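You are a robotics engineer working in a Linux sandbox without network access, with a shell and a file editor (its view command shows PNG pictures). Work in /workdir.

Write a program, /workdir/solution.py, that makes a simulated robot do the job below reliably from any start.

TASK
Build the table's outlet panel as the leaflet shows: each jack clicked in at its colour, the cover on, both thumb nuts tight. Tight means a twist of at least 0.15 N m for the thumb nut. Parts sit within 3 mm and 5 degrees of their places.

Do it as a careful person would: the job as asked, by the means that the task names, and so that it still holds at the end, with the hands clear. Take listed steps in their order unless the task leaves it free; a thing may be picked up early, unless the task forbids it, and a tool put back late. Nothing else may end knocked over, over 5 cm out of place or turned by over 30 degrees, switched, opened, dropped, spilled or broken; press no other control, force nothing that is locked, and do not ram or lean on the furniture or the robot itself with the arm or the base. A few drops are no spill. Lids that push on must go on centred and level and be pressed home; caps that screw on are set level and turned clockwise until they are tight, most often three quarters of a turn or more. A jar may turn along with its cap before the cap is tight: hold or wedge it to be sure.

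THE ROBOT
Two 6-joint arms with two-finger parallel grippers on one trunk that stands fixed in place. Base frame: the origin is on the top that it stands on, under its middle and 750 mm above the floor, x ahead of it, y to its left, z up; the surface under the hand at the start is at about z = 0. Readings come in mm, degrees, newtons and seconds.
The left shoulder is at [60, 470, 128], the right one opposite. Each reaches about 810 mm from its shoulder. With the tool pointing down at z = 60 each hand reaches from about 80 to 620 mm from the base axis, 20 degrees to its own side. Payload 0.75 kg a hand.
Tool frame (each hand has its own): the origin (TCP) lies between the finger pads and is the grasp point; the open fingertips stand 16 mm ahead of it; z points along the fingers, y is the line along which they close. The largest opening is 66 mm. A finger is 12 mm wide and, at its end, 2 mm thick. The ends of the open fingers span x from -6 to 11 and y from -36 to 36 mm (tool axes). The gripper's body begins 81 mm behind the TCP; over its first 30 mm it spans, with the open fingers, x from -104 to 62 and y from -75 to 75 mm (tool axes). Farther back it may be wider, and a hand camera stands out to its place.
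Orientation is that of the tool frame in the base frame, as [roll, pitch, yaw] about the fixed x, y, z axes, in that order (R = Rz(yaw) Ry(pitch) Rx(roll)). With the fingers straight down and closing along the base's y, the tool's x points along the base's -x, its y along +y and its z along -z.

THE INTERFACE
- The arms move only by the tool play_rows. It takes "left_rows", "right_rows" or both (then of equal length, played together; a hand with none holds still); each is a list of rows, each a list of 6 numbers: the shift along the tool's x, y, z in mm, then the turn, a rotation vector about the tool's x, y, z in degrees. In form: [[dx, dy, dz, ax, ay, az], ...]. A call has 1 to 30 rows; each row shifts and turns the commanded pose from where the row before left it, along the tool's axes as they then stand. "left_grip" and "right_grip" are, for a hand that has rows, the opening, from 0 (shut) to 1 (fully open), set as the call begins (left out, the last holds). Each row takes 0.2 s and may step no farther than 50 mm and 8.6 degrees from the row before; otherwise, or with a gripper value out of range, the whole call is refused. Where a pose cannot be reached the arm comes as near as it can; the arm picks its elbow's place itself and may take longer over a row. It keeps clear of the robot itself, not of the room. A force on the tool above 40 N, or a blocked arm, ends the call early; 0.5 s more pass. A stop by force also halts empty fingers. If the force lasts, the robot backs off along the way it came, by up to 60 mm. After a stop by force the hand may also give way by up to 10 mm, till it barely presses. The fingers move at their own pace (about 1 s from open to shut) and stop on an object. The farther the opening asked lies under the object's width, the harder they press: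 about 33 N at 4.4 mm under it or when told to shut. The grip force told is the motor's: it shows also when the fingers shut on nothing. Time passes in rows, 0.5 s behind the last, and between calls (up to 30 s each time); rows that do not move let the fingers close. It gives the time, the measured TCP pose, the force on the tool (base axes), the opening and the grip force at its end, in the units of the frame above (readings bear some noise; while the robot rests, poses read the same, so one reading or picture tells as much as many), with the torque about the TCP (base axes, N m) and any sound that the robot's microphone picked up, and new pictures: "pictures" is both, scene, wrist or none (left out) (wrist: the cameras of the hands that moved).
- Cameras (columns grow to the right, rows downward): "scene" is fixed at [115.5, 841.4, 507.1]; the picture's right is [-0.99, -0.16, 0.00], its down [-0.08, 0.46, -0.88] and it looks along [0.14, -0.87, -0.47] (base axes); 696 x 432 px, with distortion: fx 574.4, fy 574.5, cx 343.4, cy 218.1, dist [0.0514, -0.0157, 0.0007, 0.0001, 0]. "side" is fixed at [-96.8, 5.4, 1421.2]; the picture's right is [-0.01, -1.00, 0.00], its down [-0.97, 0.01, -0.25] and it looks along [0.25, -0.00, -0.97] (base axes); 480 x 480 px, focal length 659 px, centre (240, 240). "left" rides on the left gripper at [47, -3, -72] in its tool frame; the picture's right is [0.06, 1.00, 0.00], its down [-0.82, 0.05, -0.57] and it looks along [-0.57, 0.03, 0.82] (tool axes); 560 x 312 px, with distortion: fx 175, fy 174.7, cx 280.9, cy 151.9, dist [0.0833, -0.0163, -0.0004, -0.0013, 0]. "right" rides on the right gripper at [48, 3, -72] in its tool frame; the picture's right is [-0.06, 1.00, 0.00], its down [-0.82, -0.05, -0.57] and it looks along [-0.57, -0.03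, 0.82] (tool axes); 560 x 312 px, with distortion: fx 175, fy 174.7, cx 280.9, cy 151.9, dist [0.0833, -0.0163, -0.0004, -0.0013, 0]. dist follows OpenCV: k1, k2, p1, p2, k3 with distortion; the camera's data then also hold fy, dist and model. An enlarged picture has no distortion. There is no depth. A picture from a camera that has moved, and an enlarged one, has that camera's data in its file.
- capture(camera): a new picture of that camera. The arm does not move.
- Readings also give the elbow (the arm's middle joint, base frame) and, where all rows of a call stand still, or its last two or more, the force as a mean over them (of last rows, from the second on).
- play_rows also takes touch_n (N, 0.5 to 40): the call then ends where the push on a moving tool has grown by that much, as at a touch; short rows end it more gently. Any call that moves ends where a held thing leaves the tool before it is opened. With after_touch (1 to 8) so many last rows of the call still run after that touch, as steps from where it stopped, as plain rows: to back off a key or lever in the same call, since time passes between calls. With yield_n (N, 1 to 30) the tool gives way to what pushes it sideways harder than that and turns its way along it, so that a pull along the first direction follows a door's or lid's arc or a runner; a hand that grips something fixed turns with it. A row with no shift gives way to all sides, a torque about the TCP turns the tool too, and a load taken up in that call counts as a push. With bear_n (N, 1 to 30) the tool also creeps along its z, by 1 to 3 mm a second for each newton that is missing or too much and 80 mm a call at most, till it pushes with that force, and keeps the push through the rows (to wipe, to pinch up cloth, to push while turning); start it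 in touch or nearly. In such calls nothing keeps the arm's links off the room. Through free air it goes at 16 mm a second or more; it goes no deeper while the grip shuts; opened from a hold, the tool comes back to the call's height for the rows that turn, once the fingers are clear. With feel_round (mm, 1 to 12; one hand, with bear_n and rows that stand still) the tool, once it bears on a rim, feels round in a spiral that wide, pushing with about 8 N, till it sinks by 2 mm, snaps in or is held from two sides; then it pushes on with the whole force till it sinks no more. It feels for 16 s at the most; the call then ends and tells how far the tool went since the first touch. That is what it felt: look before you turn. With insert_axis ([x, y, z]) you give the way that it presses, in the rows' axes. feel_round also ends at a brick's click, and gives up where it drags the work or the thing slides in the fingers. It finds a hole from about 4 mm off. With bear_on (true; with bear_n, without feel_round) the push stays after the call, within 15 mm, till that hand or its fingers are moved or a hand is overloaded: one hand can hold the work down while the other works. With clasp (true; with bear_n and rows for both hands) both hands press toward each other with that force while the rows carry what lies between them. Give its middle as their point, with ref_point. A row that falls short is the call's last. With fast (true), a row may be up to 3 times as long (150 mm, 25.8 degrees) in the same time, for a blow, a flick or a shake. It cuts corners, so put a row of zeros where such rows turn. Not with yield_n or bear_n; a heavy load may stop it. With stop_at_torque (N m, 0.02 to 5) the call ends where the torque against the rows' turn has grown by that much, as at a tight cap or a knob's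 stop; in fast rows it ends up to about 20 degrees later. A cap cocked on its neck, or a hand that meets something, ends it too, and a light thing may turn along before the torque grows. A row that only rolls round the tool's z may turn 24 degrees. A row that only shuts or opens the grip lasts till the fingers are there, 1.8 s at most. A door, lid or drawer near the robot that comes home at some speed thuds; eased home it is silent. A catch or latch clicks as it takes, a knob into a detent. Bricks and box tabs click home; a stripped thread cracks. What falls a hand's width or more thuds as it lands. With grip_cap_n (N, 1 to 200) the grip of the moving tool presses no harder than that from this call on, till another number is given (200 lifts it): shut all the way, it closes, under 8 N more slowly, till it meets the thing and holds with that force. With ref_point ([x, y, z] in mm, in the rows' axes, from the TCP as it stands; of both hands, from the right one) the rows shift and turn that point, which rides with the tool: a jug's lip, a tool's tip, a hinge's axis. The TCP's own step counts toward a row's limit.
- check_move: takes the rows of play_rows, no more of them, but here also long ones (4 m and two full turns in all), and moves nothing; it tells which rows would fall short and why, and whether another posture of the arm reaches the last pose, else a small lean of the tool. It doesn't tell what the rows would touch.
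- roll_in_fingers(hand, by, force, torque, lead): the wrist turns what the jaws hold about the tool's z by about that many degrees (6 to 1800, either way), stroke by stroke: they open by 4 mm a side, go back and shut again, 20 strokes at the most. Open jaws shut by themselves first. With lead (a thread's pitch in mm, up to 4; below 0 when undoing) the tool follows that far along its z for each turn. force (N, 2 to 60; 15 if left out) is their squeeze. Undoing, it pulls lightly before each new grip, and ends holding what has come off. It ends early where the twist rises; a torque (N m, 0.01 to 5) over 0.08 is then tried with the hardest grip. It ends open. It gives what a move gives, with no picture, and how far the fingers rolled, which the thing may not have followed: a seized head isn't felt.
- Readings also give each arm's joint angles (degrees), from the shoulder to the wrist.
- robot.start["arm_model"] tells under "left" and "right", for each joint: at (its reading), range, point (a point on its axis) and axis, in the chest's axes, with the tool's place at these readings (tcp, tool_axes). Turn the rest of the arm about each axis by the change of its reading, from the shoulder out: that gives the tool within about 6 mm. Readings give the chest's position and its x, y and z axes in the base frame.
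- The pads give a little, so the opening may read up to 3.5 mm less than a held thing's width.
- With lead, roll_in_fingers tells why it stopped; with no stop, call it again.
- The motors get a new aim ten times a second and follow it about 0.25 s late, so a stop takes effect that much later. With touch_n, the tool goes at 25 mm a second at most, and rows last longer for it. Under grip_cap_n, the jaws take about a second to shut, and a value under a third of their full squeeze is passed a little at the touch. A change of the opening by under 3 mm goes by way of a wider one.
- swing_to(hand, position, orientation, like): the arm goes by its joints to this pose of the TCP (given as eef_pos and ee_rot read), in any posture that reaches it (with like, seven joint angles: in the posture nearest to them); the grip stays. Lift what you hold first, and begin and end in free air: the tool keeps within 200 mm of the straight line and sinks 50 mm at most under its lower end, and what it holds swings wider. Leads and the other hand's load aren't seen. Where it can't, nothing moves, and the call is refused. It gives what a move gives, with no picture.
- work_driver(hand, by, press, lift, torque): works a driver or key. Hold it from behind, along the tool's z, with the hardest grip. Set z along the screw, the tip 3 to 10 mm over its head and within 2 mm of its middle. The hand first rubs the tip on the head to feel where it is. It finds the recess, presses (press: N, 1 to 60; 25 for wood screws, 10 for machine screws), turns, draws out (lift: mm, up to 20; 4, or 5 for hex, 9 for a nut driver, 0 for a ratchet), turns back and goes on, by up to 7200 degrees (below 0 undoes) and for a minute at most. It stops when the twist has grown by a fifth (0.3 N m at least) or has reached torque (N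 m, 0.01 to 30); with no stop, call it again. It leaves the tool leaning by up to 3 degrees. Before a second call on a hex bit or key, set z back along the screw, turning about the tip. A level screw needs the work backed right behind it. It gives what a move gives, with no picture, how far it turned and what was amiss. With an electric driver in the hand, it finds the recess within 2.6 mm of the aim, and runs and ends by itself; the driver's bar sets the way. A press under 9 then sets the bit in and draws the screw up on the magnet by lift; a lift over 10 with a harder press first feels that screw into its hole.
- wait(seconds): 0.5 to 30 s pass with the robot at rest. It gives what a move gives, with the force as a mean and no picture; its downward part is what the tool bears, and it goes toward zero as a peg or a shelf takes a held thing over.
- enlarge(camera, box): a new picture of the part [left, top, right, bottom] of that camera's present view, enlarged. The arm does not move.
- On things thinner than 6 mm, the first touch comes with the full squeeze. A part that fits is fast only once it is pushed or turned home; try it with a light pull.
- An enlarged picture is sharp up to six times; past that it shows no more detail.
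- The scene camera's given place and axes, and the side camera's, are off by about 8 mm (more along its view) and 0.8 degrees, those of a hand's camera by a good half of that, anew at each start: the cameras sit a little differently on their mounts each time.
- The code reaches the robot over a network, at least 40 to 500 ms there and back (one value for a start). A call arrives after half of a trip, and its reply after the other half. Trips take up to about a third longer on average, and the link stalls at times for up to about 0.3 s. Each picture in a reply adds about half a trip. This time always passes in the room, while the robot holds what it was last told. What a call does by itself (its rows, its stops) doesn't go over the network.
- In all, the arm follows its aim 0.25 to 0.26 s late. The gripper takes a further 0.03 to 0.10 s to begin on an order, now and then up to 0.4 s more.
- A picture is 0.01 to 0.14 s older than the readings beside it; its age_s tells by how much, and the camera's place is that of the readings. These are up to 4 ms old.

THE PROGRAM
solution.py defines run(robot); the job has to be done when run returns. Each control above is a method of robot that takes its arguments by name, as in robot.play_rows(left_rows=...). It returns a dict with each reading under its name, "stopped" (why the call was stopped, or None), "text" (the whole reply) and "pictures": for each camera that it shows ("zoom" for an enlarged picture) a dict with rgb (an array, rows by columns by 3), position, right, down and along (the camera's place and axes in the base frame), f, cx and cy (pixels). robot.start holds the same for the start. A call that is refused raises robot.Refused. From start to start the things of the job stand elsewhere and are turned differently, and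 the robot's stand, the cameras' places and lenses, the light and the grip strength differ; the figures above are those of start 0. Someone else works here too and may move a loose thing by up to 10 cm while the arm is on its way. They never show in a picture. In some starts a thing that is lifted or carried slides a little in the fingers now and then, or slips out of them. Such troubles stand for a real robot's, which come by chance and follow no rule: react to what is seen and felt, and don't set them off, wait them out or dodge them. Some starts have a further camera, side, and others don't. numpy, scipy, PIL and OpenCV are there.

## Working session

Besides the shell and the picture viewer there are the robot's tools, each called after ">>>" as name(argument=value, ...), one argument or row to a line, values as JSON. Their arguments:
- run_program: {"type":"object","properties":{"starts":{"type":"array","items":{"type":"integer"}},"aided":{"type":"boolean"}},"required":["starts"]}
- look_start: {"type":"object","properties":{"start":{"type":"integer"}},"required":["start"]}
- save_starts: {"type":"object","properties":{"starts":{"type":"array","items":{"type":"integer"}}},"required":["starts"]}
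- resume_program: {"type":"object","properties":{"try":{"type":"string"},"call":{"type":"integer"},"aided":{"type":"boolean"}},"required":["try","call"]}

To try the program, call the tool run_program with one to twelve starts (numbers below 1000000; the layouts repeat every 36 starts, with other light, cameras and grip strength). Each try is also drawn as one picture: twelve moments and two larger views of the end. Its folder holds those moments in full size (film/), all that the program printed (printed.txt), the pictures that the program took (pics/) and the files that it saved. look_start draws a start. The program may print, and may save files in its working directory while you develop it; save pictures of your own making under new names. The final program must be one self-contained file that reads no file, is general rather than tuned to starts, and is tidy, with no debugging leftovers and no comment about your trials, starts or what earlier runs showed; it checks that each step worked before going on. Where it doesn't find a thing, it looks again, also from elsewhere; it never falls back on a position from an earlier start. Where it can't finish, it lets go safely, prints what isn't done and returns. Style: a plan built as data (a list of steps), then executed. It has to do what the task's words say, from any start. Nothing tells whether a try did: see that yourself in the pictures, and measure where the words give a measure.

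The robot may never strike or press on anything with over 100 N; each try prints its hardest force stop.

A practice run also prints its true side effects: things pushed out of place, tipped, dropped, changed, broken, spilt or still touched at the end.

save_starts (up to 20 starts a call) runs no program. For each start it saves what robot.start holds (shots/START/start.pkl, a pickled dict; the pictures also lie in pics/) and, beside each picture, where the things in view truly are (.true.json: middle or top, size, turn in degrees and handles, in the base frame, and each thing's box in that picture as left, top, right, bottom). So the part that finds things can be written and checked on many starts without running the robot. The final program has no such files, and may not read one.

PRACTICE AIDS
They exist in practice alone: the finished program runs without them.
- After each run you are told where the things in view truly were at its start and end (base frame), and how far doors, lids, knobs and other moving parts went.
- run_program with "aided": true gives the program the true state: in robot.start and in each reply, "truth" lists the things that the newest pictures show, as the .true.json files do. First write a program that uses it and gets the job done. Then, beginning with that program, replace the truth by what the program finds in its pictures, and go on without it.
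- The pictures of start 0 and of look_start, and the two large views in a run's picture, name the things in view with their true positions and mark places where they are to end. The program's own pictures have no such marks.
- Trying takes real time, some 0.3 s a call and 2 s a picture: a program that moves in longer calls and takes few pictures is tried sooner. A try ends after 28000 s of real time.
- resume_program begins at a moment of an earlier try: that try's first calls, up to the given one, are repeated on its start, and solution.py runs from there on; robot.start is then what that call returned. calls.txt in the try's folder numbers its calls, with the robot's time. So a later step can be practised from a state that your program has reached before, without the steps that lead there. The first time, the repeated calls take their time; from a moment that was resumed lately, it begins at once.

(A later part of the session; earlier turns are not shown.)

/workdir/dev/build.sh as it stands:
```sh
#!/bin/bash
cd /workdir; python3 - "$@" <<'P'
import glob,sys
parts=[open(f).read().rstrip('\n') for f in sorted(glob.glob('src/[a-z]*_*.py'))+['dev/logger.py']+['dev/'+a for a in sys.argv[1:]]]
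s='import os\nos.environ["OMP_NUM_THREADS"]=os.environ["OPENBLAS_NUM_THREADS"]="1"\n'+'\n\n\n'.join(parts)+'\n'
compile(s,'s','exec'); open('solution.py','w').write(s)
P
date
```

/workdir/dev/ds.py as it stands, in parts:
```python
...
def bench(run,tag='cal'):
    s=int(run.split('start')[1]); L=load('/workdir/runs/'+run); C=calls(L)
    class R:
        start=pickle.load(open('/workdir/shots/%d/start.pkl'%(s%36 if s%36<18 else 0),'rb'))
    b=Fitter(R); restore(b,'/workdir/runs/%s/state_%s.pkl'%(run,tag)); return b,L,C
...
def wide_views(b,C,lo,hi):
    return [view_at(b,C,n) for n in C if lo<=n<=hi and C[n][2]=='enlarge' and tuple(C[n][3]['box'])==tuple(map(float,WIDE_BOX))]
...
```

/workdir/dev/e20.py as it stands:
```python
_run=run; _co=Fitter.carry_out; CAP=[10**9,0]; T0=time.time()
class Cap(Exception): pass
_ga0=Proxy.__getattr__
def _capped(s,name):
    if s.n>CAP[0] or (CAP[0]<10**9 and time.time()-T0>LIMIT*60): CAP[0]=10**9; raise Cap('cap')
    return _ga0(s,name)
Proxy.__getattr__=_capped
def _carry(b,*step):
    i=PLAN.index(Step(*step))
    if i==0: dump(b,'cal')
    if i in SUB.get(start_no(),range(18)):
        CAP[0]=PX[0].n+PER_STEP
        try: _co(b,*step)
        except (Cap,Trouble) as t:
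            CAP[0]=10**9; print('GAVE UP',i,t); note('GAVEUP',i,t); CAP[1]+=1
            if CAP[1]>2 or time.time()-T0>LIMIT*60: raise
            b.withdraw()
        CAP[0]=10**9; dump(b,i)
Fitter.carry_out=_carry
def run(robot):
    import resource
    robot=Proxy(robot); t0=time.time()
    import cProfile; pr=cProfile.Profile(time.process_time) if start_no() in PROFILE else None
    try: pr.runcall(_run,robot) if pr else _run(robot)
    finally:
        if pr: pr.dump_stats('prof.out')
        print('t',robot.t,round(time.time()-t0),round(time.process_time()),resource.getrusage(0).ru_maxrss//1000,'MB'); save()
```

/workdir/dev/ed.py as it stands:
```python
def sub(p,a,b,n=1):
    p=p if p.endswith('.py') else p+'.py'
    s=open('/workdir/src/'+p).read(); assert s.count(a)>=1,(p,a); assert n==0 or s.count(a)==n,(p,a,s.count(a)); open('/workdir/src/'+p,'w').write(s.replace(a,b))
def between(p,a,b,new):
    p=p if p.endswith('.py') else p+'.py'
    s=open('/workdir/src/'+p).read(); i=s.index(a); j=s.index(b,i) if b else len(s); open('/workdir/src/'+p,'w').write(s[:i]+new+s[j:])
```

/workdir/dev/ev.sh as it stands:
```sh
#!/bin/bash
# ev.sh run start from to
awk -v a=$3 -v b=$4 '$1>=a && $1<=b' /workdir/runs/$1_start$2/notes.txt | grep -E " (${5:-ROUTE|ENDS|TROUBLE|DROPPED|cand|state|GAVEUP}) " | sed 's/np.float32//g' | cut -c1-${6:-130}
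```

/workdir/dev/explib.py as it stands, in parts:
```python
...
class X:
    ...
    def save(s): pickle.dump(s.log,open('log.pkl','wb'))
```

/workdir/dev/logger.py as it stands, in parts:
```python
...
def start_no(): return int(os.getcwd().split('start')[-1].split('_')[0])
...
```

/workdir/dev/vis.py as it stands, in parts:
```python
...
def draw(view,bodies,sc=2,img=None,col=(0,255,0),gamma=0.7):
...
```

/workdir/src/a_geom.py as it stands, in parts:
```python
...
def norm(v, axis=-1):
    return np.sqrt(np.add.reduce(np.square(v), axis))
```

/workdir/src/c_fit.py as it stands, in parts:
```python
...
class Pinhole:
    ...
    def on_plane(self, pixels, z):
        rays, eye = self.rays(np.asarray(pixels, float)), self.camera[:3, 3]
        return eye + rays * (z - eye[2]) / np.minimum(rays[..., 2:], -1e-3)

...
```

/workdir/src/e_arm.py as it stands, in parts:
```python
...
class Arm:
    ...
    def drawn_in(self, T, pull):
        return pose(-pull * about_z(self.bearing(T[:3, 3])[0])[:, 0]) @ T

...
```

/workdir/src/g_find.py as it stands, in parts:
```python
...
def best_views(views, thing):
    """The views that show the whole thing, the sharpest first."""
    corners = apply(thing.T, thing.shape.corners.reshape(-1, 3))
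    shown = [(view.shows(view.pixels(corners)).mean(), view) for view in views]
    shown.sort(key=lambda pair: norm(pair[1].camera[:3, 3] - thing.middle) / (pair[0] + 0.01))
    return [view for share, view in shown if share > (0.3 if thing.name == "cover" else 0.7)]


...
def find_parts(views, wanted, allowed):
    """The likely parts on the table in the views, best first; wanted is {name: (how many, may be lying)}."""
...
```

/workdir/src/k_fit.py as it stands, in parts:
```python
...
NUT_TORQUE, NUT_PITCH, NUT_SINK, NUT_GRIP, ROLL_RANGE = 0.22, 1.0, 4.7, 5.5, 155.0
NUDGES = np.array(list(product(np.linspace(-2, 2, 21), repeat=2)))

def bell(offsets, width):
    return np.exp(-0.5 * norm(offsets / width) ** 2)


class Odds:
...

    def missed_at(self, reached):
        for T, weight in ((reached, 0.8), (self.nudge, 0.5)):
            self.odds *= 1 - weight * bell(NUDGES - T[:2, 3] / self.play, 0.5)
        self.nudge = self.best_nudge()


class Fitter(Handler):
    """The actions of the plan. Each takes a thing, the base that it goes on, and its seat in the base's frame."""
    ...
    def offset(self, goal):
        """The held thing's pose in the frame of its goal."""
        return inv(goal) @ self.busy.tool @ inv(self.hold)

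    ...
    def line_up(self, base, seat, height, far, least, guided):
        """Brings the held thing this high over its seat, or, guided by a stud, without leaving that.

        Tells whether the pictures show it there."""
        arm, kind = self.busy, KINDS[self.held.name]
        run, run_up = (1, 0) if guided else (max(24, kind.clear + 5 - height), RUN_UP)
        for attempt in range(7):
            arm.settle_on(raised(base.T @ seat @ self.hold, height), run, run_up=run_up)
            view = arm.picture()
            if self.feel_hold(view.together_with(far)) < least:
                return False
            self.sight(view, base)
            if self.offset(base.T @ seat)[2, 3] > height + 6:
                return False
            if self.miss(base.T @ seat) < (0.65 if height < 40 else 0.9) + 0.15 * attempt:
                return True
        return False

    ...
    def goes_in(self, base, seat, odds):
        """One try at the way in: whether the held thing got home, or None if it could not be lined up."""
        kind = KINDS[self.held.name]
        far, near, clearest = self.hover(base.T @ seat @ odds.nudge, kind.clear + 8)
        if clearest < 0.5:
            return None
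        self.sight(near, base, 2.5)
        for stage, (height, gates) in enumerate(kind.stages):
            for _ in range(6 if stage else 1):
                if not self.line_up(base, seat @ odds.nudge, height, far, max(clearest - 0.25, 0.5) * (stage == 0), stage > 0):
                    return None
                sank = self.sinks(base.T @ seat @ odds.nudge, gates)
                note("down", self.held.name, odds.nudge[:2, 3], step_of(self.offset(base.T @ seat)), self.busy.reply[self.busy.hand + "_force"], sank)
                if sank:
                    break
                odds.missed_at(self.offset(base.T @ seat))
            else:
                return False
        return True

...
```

View /tmp/a.png

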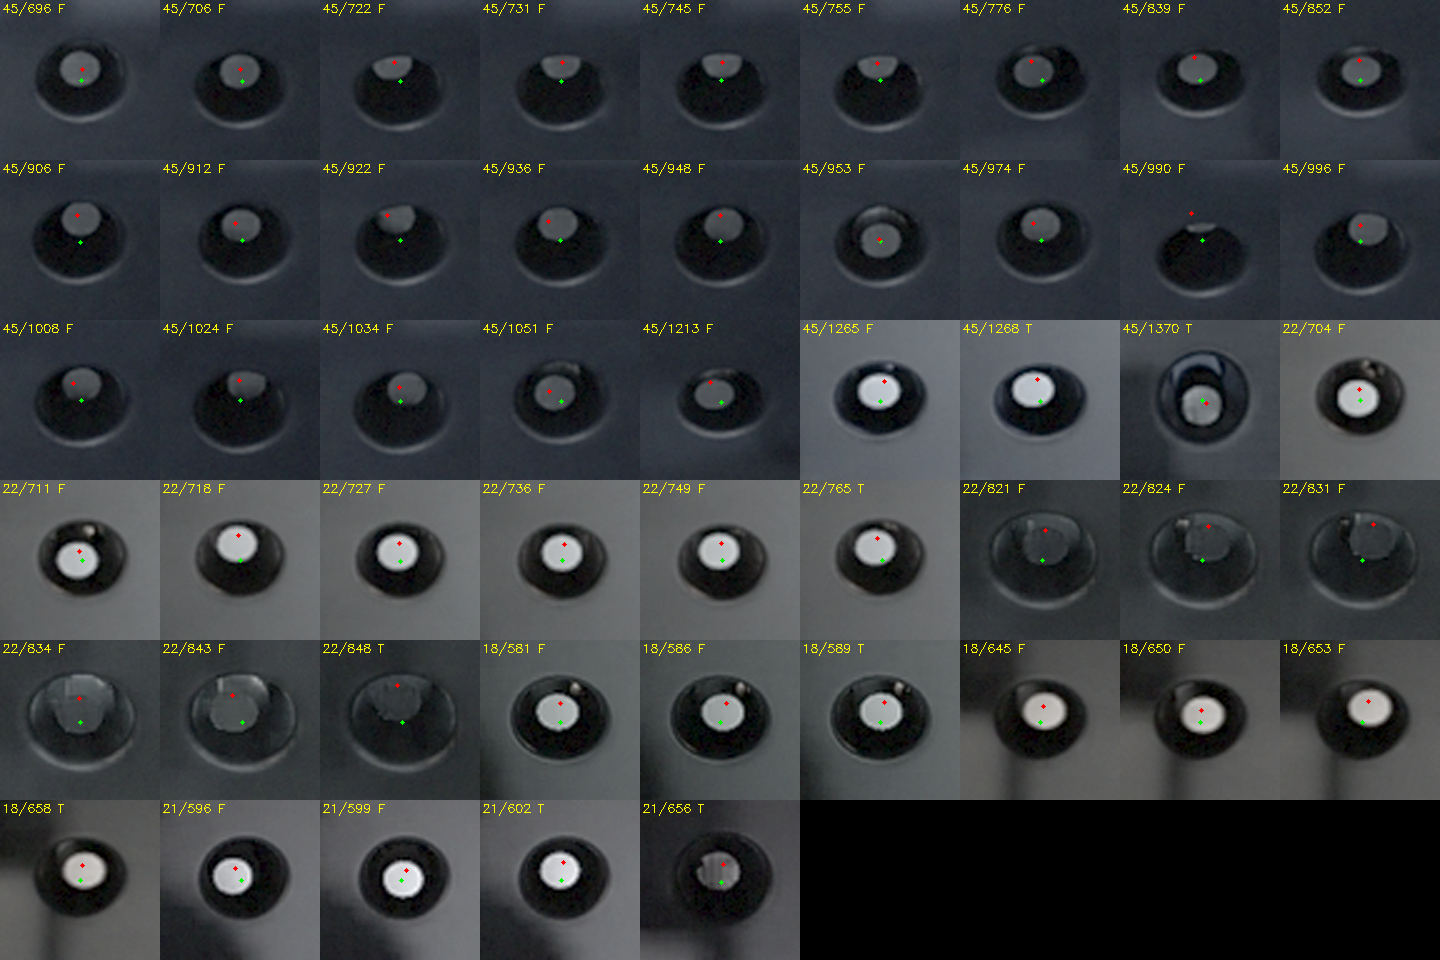

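```bash
cd /workdir/dev; python3 - <<'P'
from ed import *
sub('k_fit','''    def missed_at(self, reached):
''','''    def guided_to(self, reached):
        """Weighs in where a stud in the middle of the way in let the thing get to."""
        away = self.nudge[:2, 3] - self.play * NUDGES
        expected = self.play * NUDGES + away * BORE_PLAY / np.maximum(norm(away), BORE_PLAY)[:, None]
        self.odds *= 0.05 + bell(expected - reached[:2, 3], 0.5)

    def missed_at(self, reached):
''')
sub('k_fit','NUDGES = np.array(list(product(np.linspace(-2, 2, 21), repeat=2)))','BORE_PLAY = 1.1\nNUDGES = np.array(list(product(np.linspace(-2.4, 2.4, 25), repeat=2)))')
sub('k_fit','''(0.65 if height < 40 else 0.9) + 0.15 * attempt:''','''(0.65 if height < 40 else 0.9) + 0.15 * attempt or (guided and attempt):''')
sub('k_fit','''            for _ in range(6 if stage else 1):
                if not self.line_up(base, seat @ odds.nudge, height, far, max(clearest - 0.25, 0.5) * (stage == 0), stage > 0):
                    return None
''','''            guided = stage > 0
            for retry in range(6 if guided else 1):
                least = 0 if guided and not retry else max(clearest - 0.25, 0.5)
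                if not self.line_up(base, seat @ odds.nudge, height, far, least, guided):
                    return False if retry else None
''')
sub('k_fit','''                    break
                odds.missed_at(''','''                    break
                if guided:
                    odds.guided_to(self.offset(base.T @ seat))
                odds.missed_at(''')
P
cd ..; dev/ev.sh 030 45 690 760 ' hold' 60 | awk '{printf "%s:%s ",$1,$4}'; echo;  dev/ev.sh 030 22 690 850 ' hold|wide' 60 | awk '{printf "%s:%s ",$1,$4}'; echo; dev/ev.sh 030 19 890 935 'reloc|cand|TROU' 100;  dev/ev.sh 030 19 0 200 'cand (nut|barr)' 100; dev/ev.sh 030 20 0 1070 'cand nut|TROU' 100; cd dev;  cat > t113.py <<'E'
from ds import *
run='030_start19'
b,L,C=bench(run); V=wide_views(b,C,0,135); b.things=[]
F=find_parts(V,{'barrier':(3,False)},b.may_be); ims=[]
for t in F[:4]:
    v=best_views(V,t)[0]; print(t.middle,t.score,v.n); ims.append(draw(v,[(t.shape,t.T)],sc=1)[:312,:560])
while len(ims)%2: ims.append(ims[0]*0)
Image.fromarray(np.vstack([np.hstack(ims[i:i+2]) for i in range(0,len(ims),2)])).save('/tmp/a.png')
E
python3 t113.py
```

```text
690:0.86 692:0.88 696:0.89 700:0.60 702:0.58 704:0.59 706:0.58 710:0.49 712:0.48 714:0.49 716:0.49 718:0.46 720:0.48 722:0.48 725:0.54 727:0.52 729:0.55 731:0.52 735:0.56 737:0.55 739:0.54 741:0.59 743:0.56 745:0.58 749:0.60 751:0.59 753:0.60 755:0.59 
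698:0.94 698:0.94 700:0.92 704:0.85 707:0.90 709:0.94 711:0.88 714:0.89 716:0.90 718:0.93 721:0.91 723:0.91 725:0.90 727:0.90 730:0.91 732:0.92 734:0.91 736:0.93 739:0.91 741:0.90 743:0.92 745:0.88 747:0.91 749:0.92 757:0.79 757:0.89 759:0.82 763:0.84 765:0.82 786:0.96 786:0.96 807:0.94 807:0.94 809:0.95 811:0.95 813:0.94 815:0.95 819:0.95 821:0.94 824:0.94 827:0.94 829:0.95 831:0.94 834:0.95 837:0.95 839:0.94 841:0.94 843:0.95 846:0.95 848:0.95 
898 1402 reloc nut 0.75 [-5.3  0.9 -0.8  0.  -0.  -0. ]
900 1404 reloc nut 0.04 [-1.  -0.1 -0.6  0.  -0.  -0. ]
909 1422 reloc nut 0.04 [ 0.1 -1.1  0.2  0.   0.   0. ]
914 1425 cand nut [ 361.2 -458.9    9.2] 0.89 0.89 0
916 1432 reloc nut 0.67 [-1.2  1.   2.6  0.  -0.1 -0. ]
918 1435 reloc nut 0.70 [-0.3 -0.1 -0.5 -0.  -0.  -0. ]
920 1438 reloc nut 0.58 [ 1.   0.9  1.6 -0.  -0.  -0. ]
925 1444 reloc nut 0.69 [-0.8 -0.7 -0.8  0.  -0.1  0. ]
927 1447 reloc nut 0.72 [-0.5 -0.3 -0.8  0.  -0.   0. ]
929 1450 reloc nut 0.67 [ 0.8  0.6  0.6 -0.  -0.1 -0. ]
931 1452 reloc nut 0.71 [ 0.5  0.4  1.2  0.  -0.1  0. ]
131 147 cand nut [ 350.1 -578.9    9.7] 0.90 0.90 0
131 147 cand nut [ 357.5 -369.9    9.6] 0.85 0.85 0
132 180 cand nut [ 394.1 -317.1    9.8] 0.90 0.90 0
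132 180 cand nut [ 489.1 -498.4    9.9] 0.85 0.85 0
[299.31 128.43  18.89] 0.8762061103868056 135
[297.94 126.79  19.78] 0.8382665268422628 135
```

View /tmp/a.png

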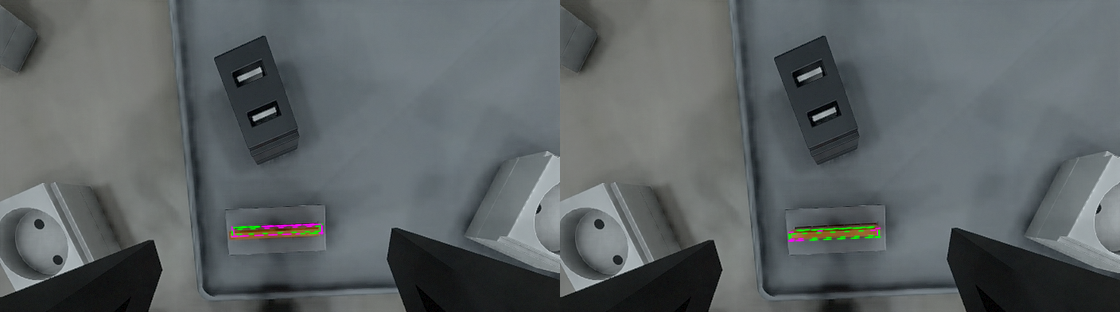

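```bash
cd /workdir; cat dev/ev.sh; grep ' cand ' runs/030_start19/notes.txt | cut -c1-90 | tail -8; cd dev;  cat > t113.py <<'E'
from ds import *
run='030_start19'
b,L,C=bench(run); V=wide_views(b,C,0,131); V=[v for v in V if norm(v.on_plane(v.centre,20)-v.camera[:3,3])>280]; b.things=[]
F=find_parts(V,{'barrier':(1,False)},b.may_be); ims=[]
for t in F[:4]:
    v=best_views(V,t)[0]; print(t.middle,t.score,v.n); ims.append(draw(v,[(t.shape,t.T)],sc=1)[:312,:560])
while len(ims)%2: ims.append(ims[0]*0)
Image.fromarray(np.vstack([np.hstack(ims[i:i+2]) for i in range(0,len(ims),2)])).save('/tmp/a.png')
E
python3 t113.py
```

```text
#!/bin/bash
# ev.sh run start from to
awk -v a=$3 -v b=$4 '$1>=a && $1<=b' /workdir/runs/$1_start$2/notes.txt | grep -E " (${5:-ROUTE|ENDS|TROUBLE|DROPPED|cand|state|GAVEUP}) " | sed 's/np.float32//g' | cut -c1-${6:-130}
131 147 cand nut [ 357.5 -369.9    9.6] 0.85 0.85 0
131 147 cand black carrier [379.2 268.3  22.7] 0.84 0.84 0
131 147 cand blank [161.6 236.6  20.6] 0.83 0.83 0
131 147 cand charger [295.2 185.3  20.9] 0.81 0.81 0
131 147 cand green jack [ 301.5 -413.5   15.5] 0.79 0.79 0
131 147 cand mains [185.9 128.   20.5] 0.79 0.79 0
131 147 cand yellow jack [ 202.7 -395.4   15.3] 0.79 0.79 0
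914 1425 cand nut [ 361.2 -458.9    9.2] 0.89 0.89 0
[299.32 127.67  19.  ] 0.8900948160162127 80
[270.84 391.73  18.37] 0.7113298918836557 65
[311.37 394.75  18.34] 0.6983407716861406 74
[257.83 386.59  18.17] 0.37984049217980825 65
```

View /tmp/a.png

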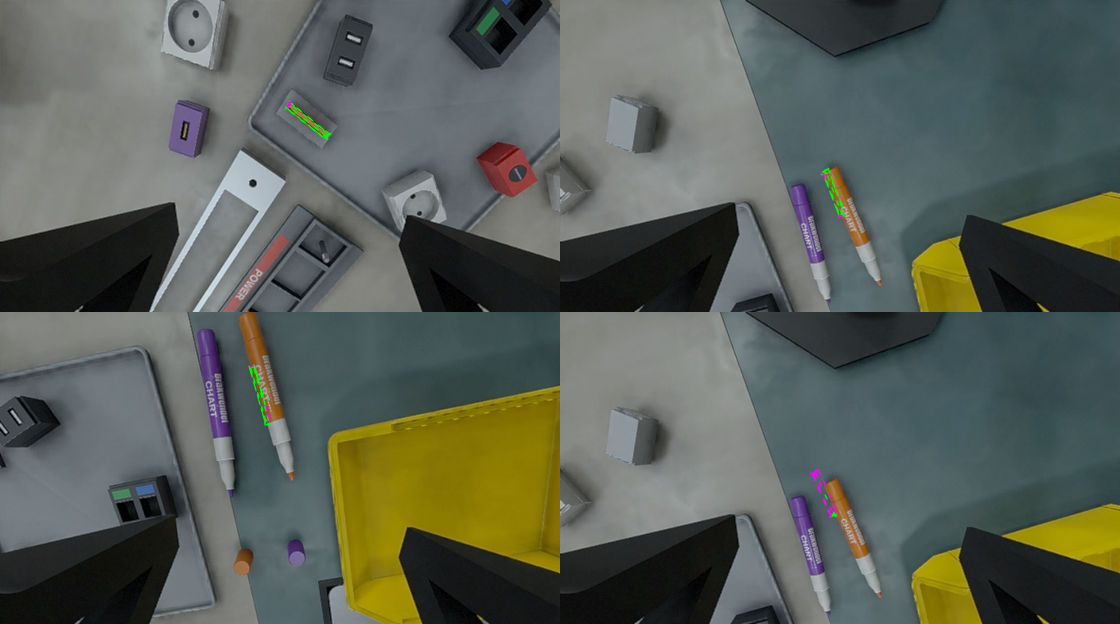

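```bash
cd /workdir; cat > dev/sub.py <<'E'
SUB={}
DROP={}
PER_STEP=700; LIMIT=60; PROFILE=[]
_sr=Fitter.spare_reach
def _spare(b,T):
    less={49:25,55:50}.get(start_no(),0)
    if not less: return _sr(b,T)
    return max(_sr_one(b,a,a.drawn_in(T,-less)) for a in b.arms)
def _sr_one(b,a,T):
    arms=b.arms; b.arms=[a]
    try: return _sr(b,T)
    finally: b.arms=arms
Fitter.spare_reach=_spare
E
dev/build.sh e20.py sub.py; cp -r src /tmp/src_bak11; df -h /workdir | tail -1
```

```text
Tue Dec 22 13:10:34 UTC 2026
/dev/vda        252G  2.6G   79G   4% /
```

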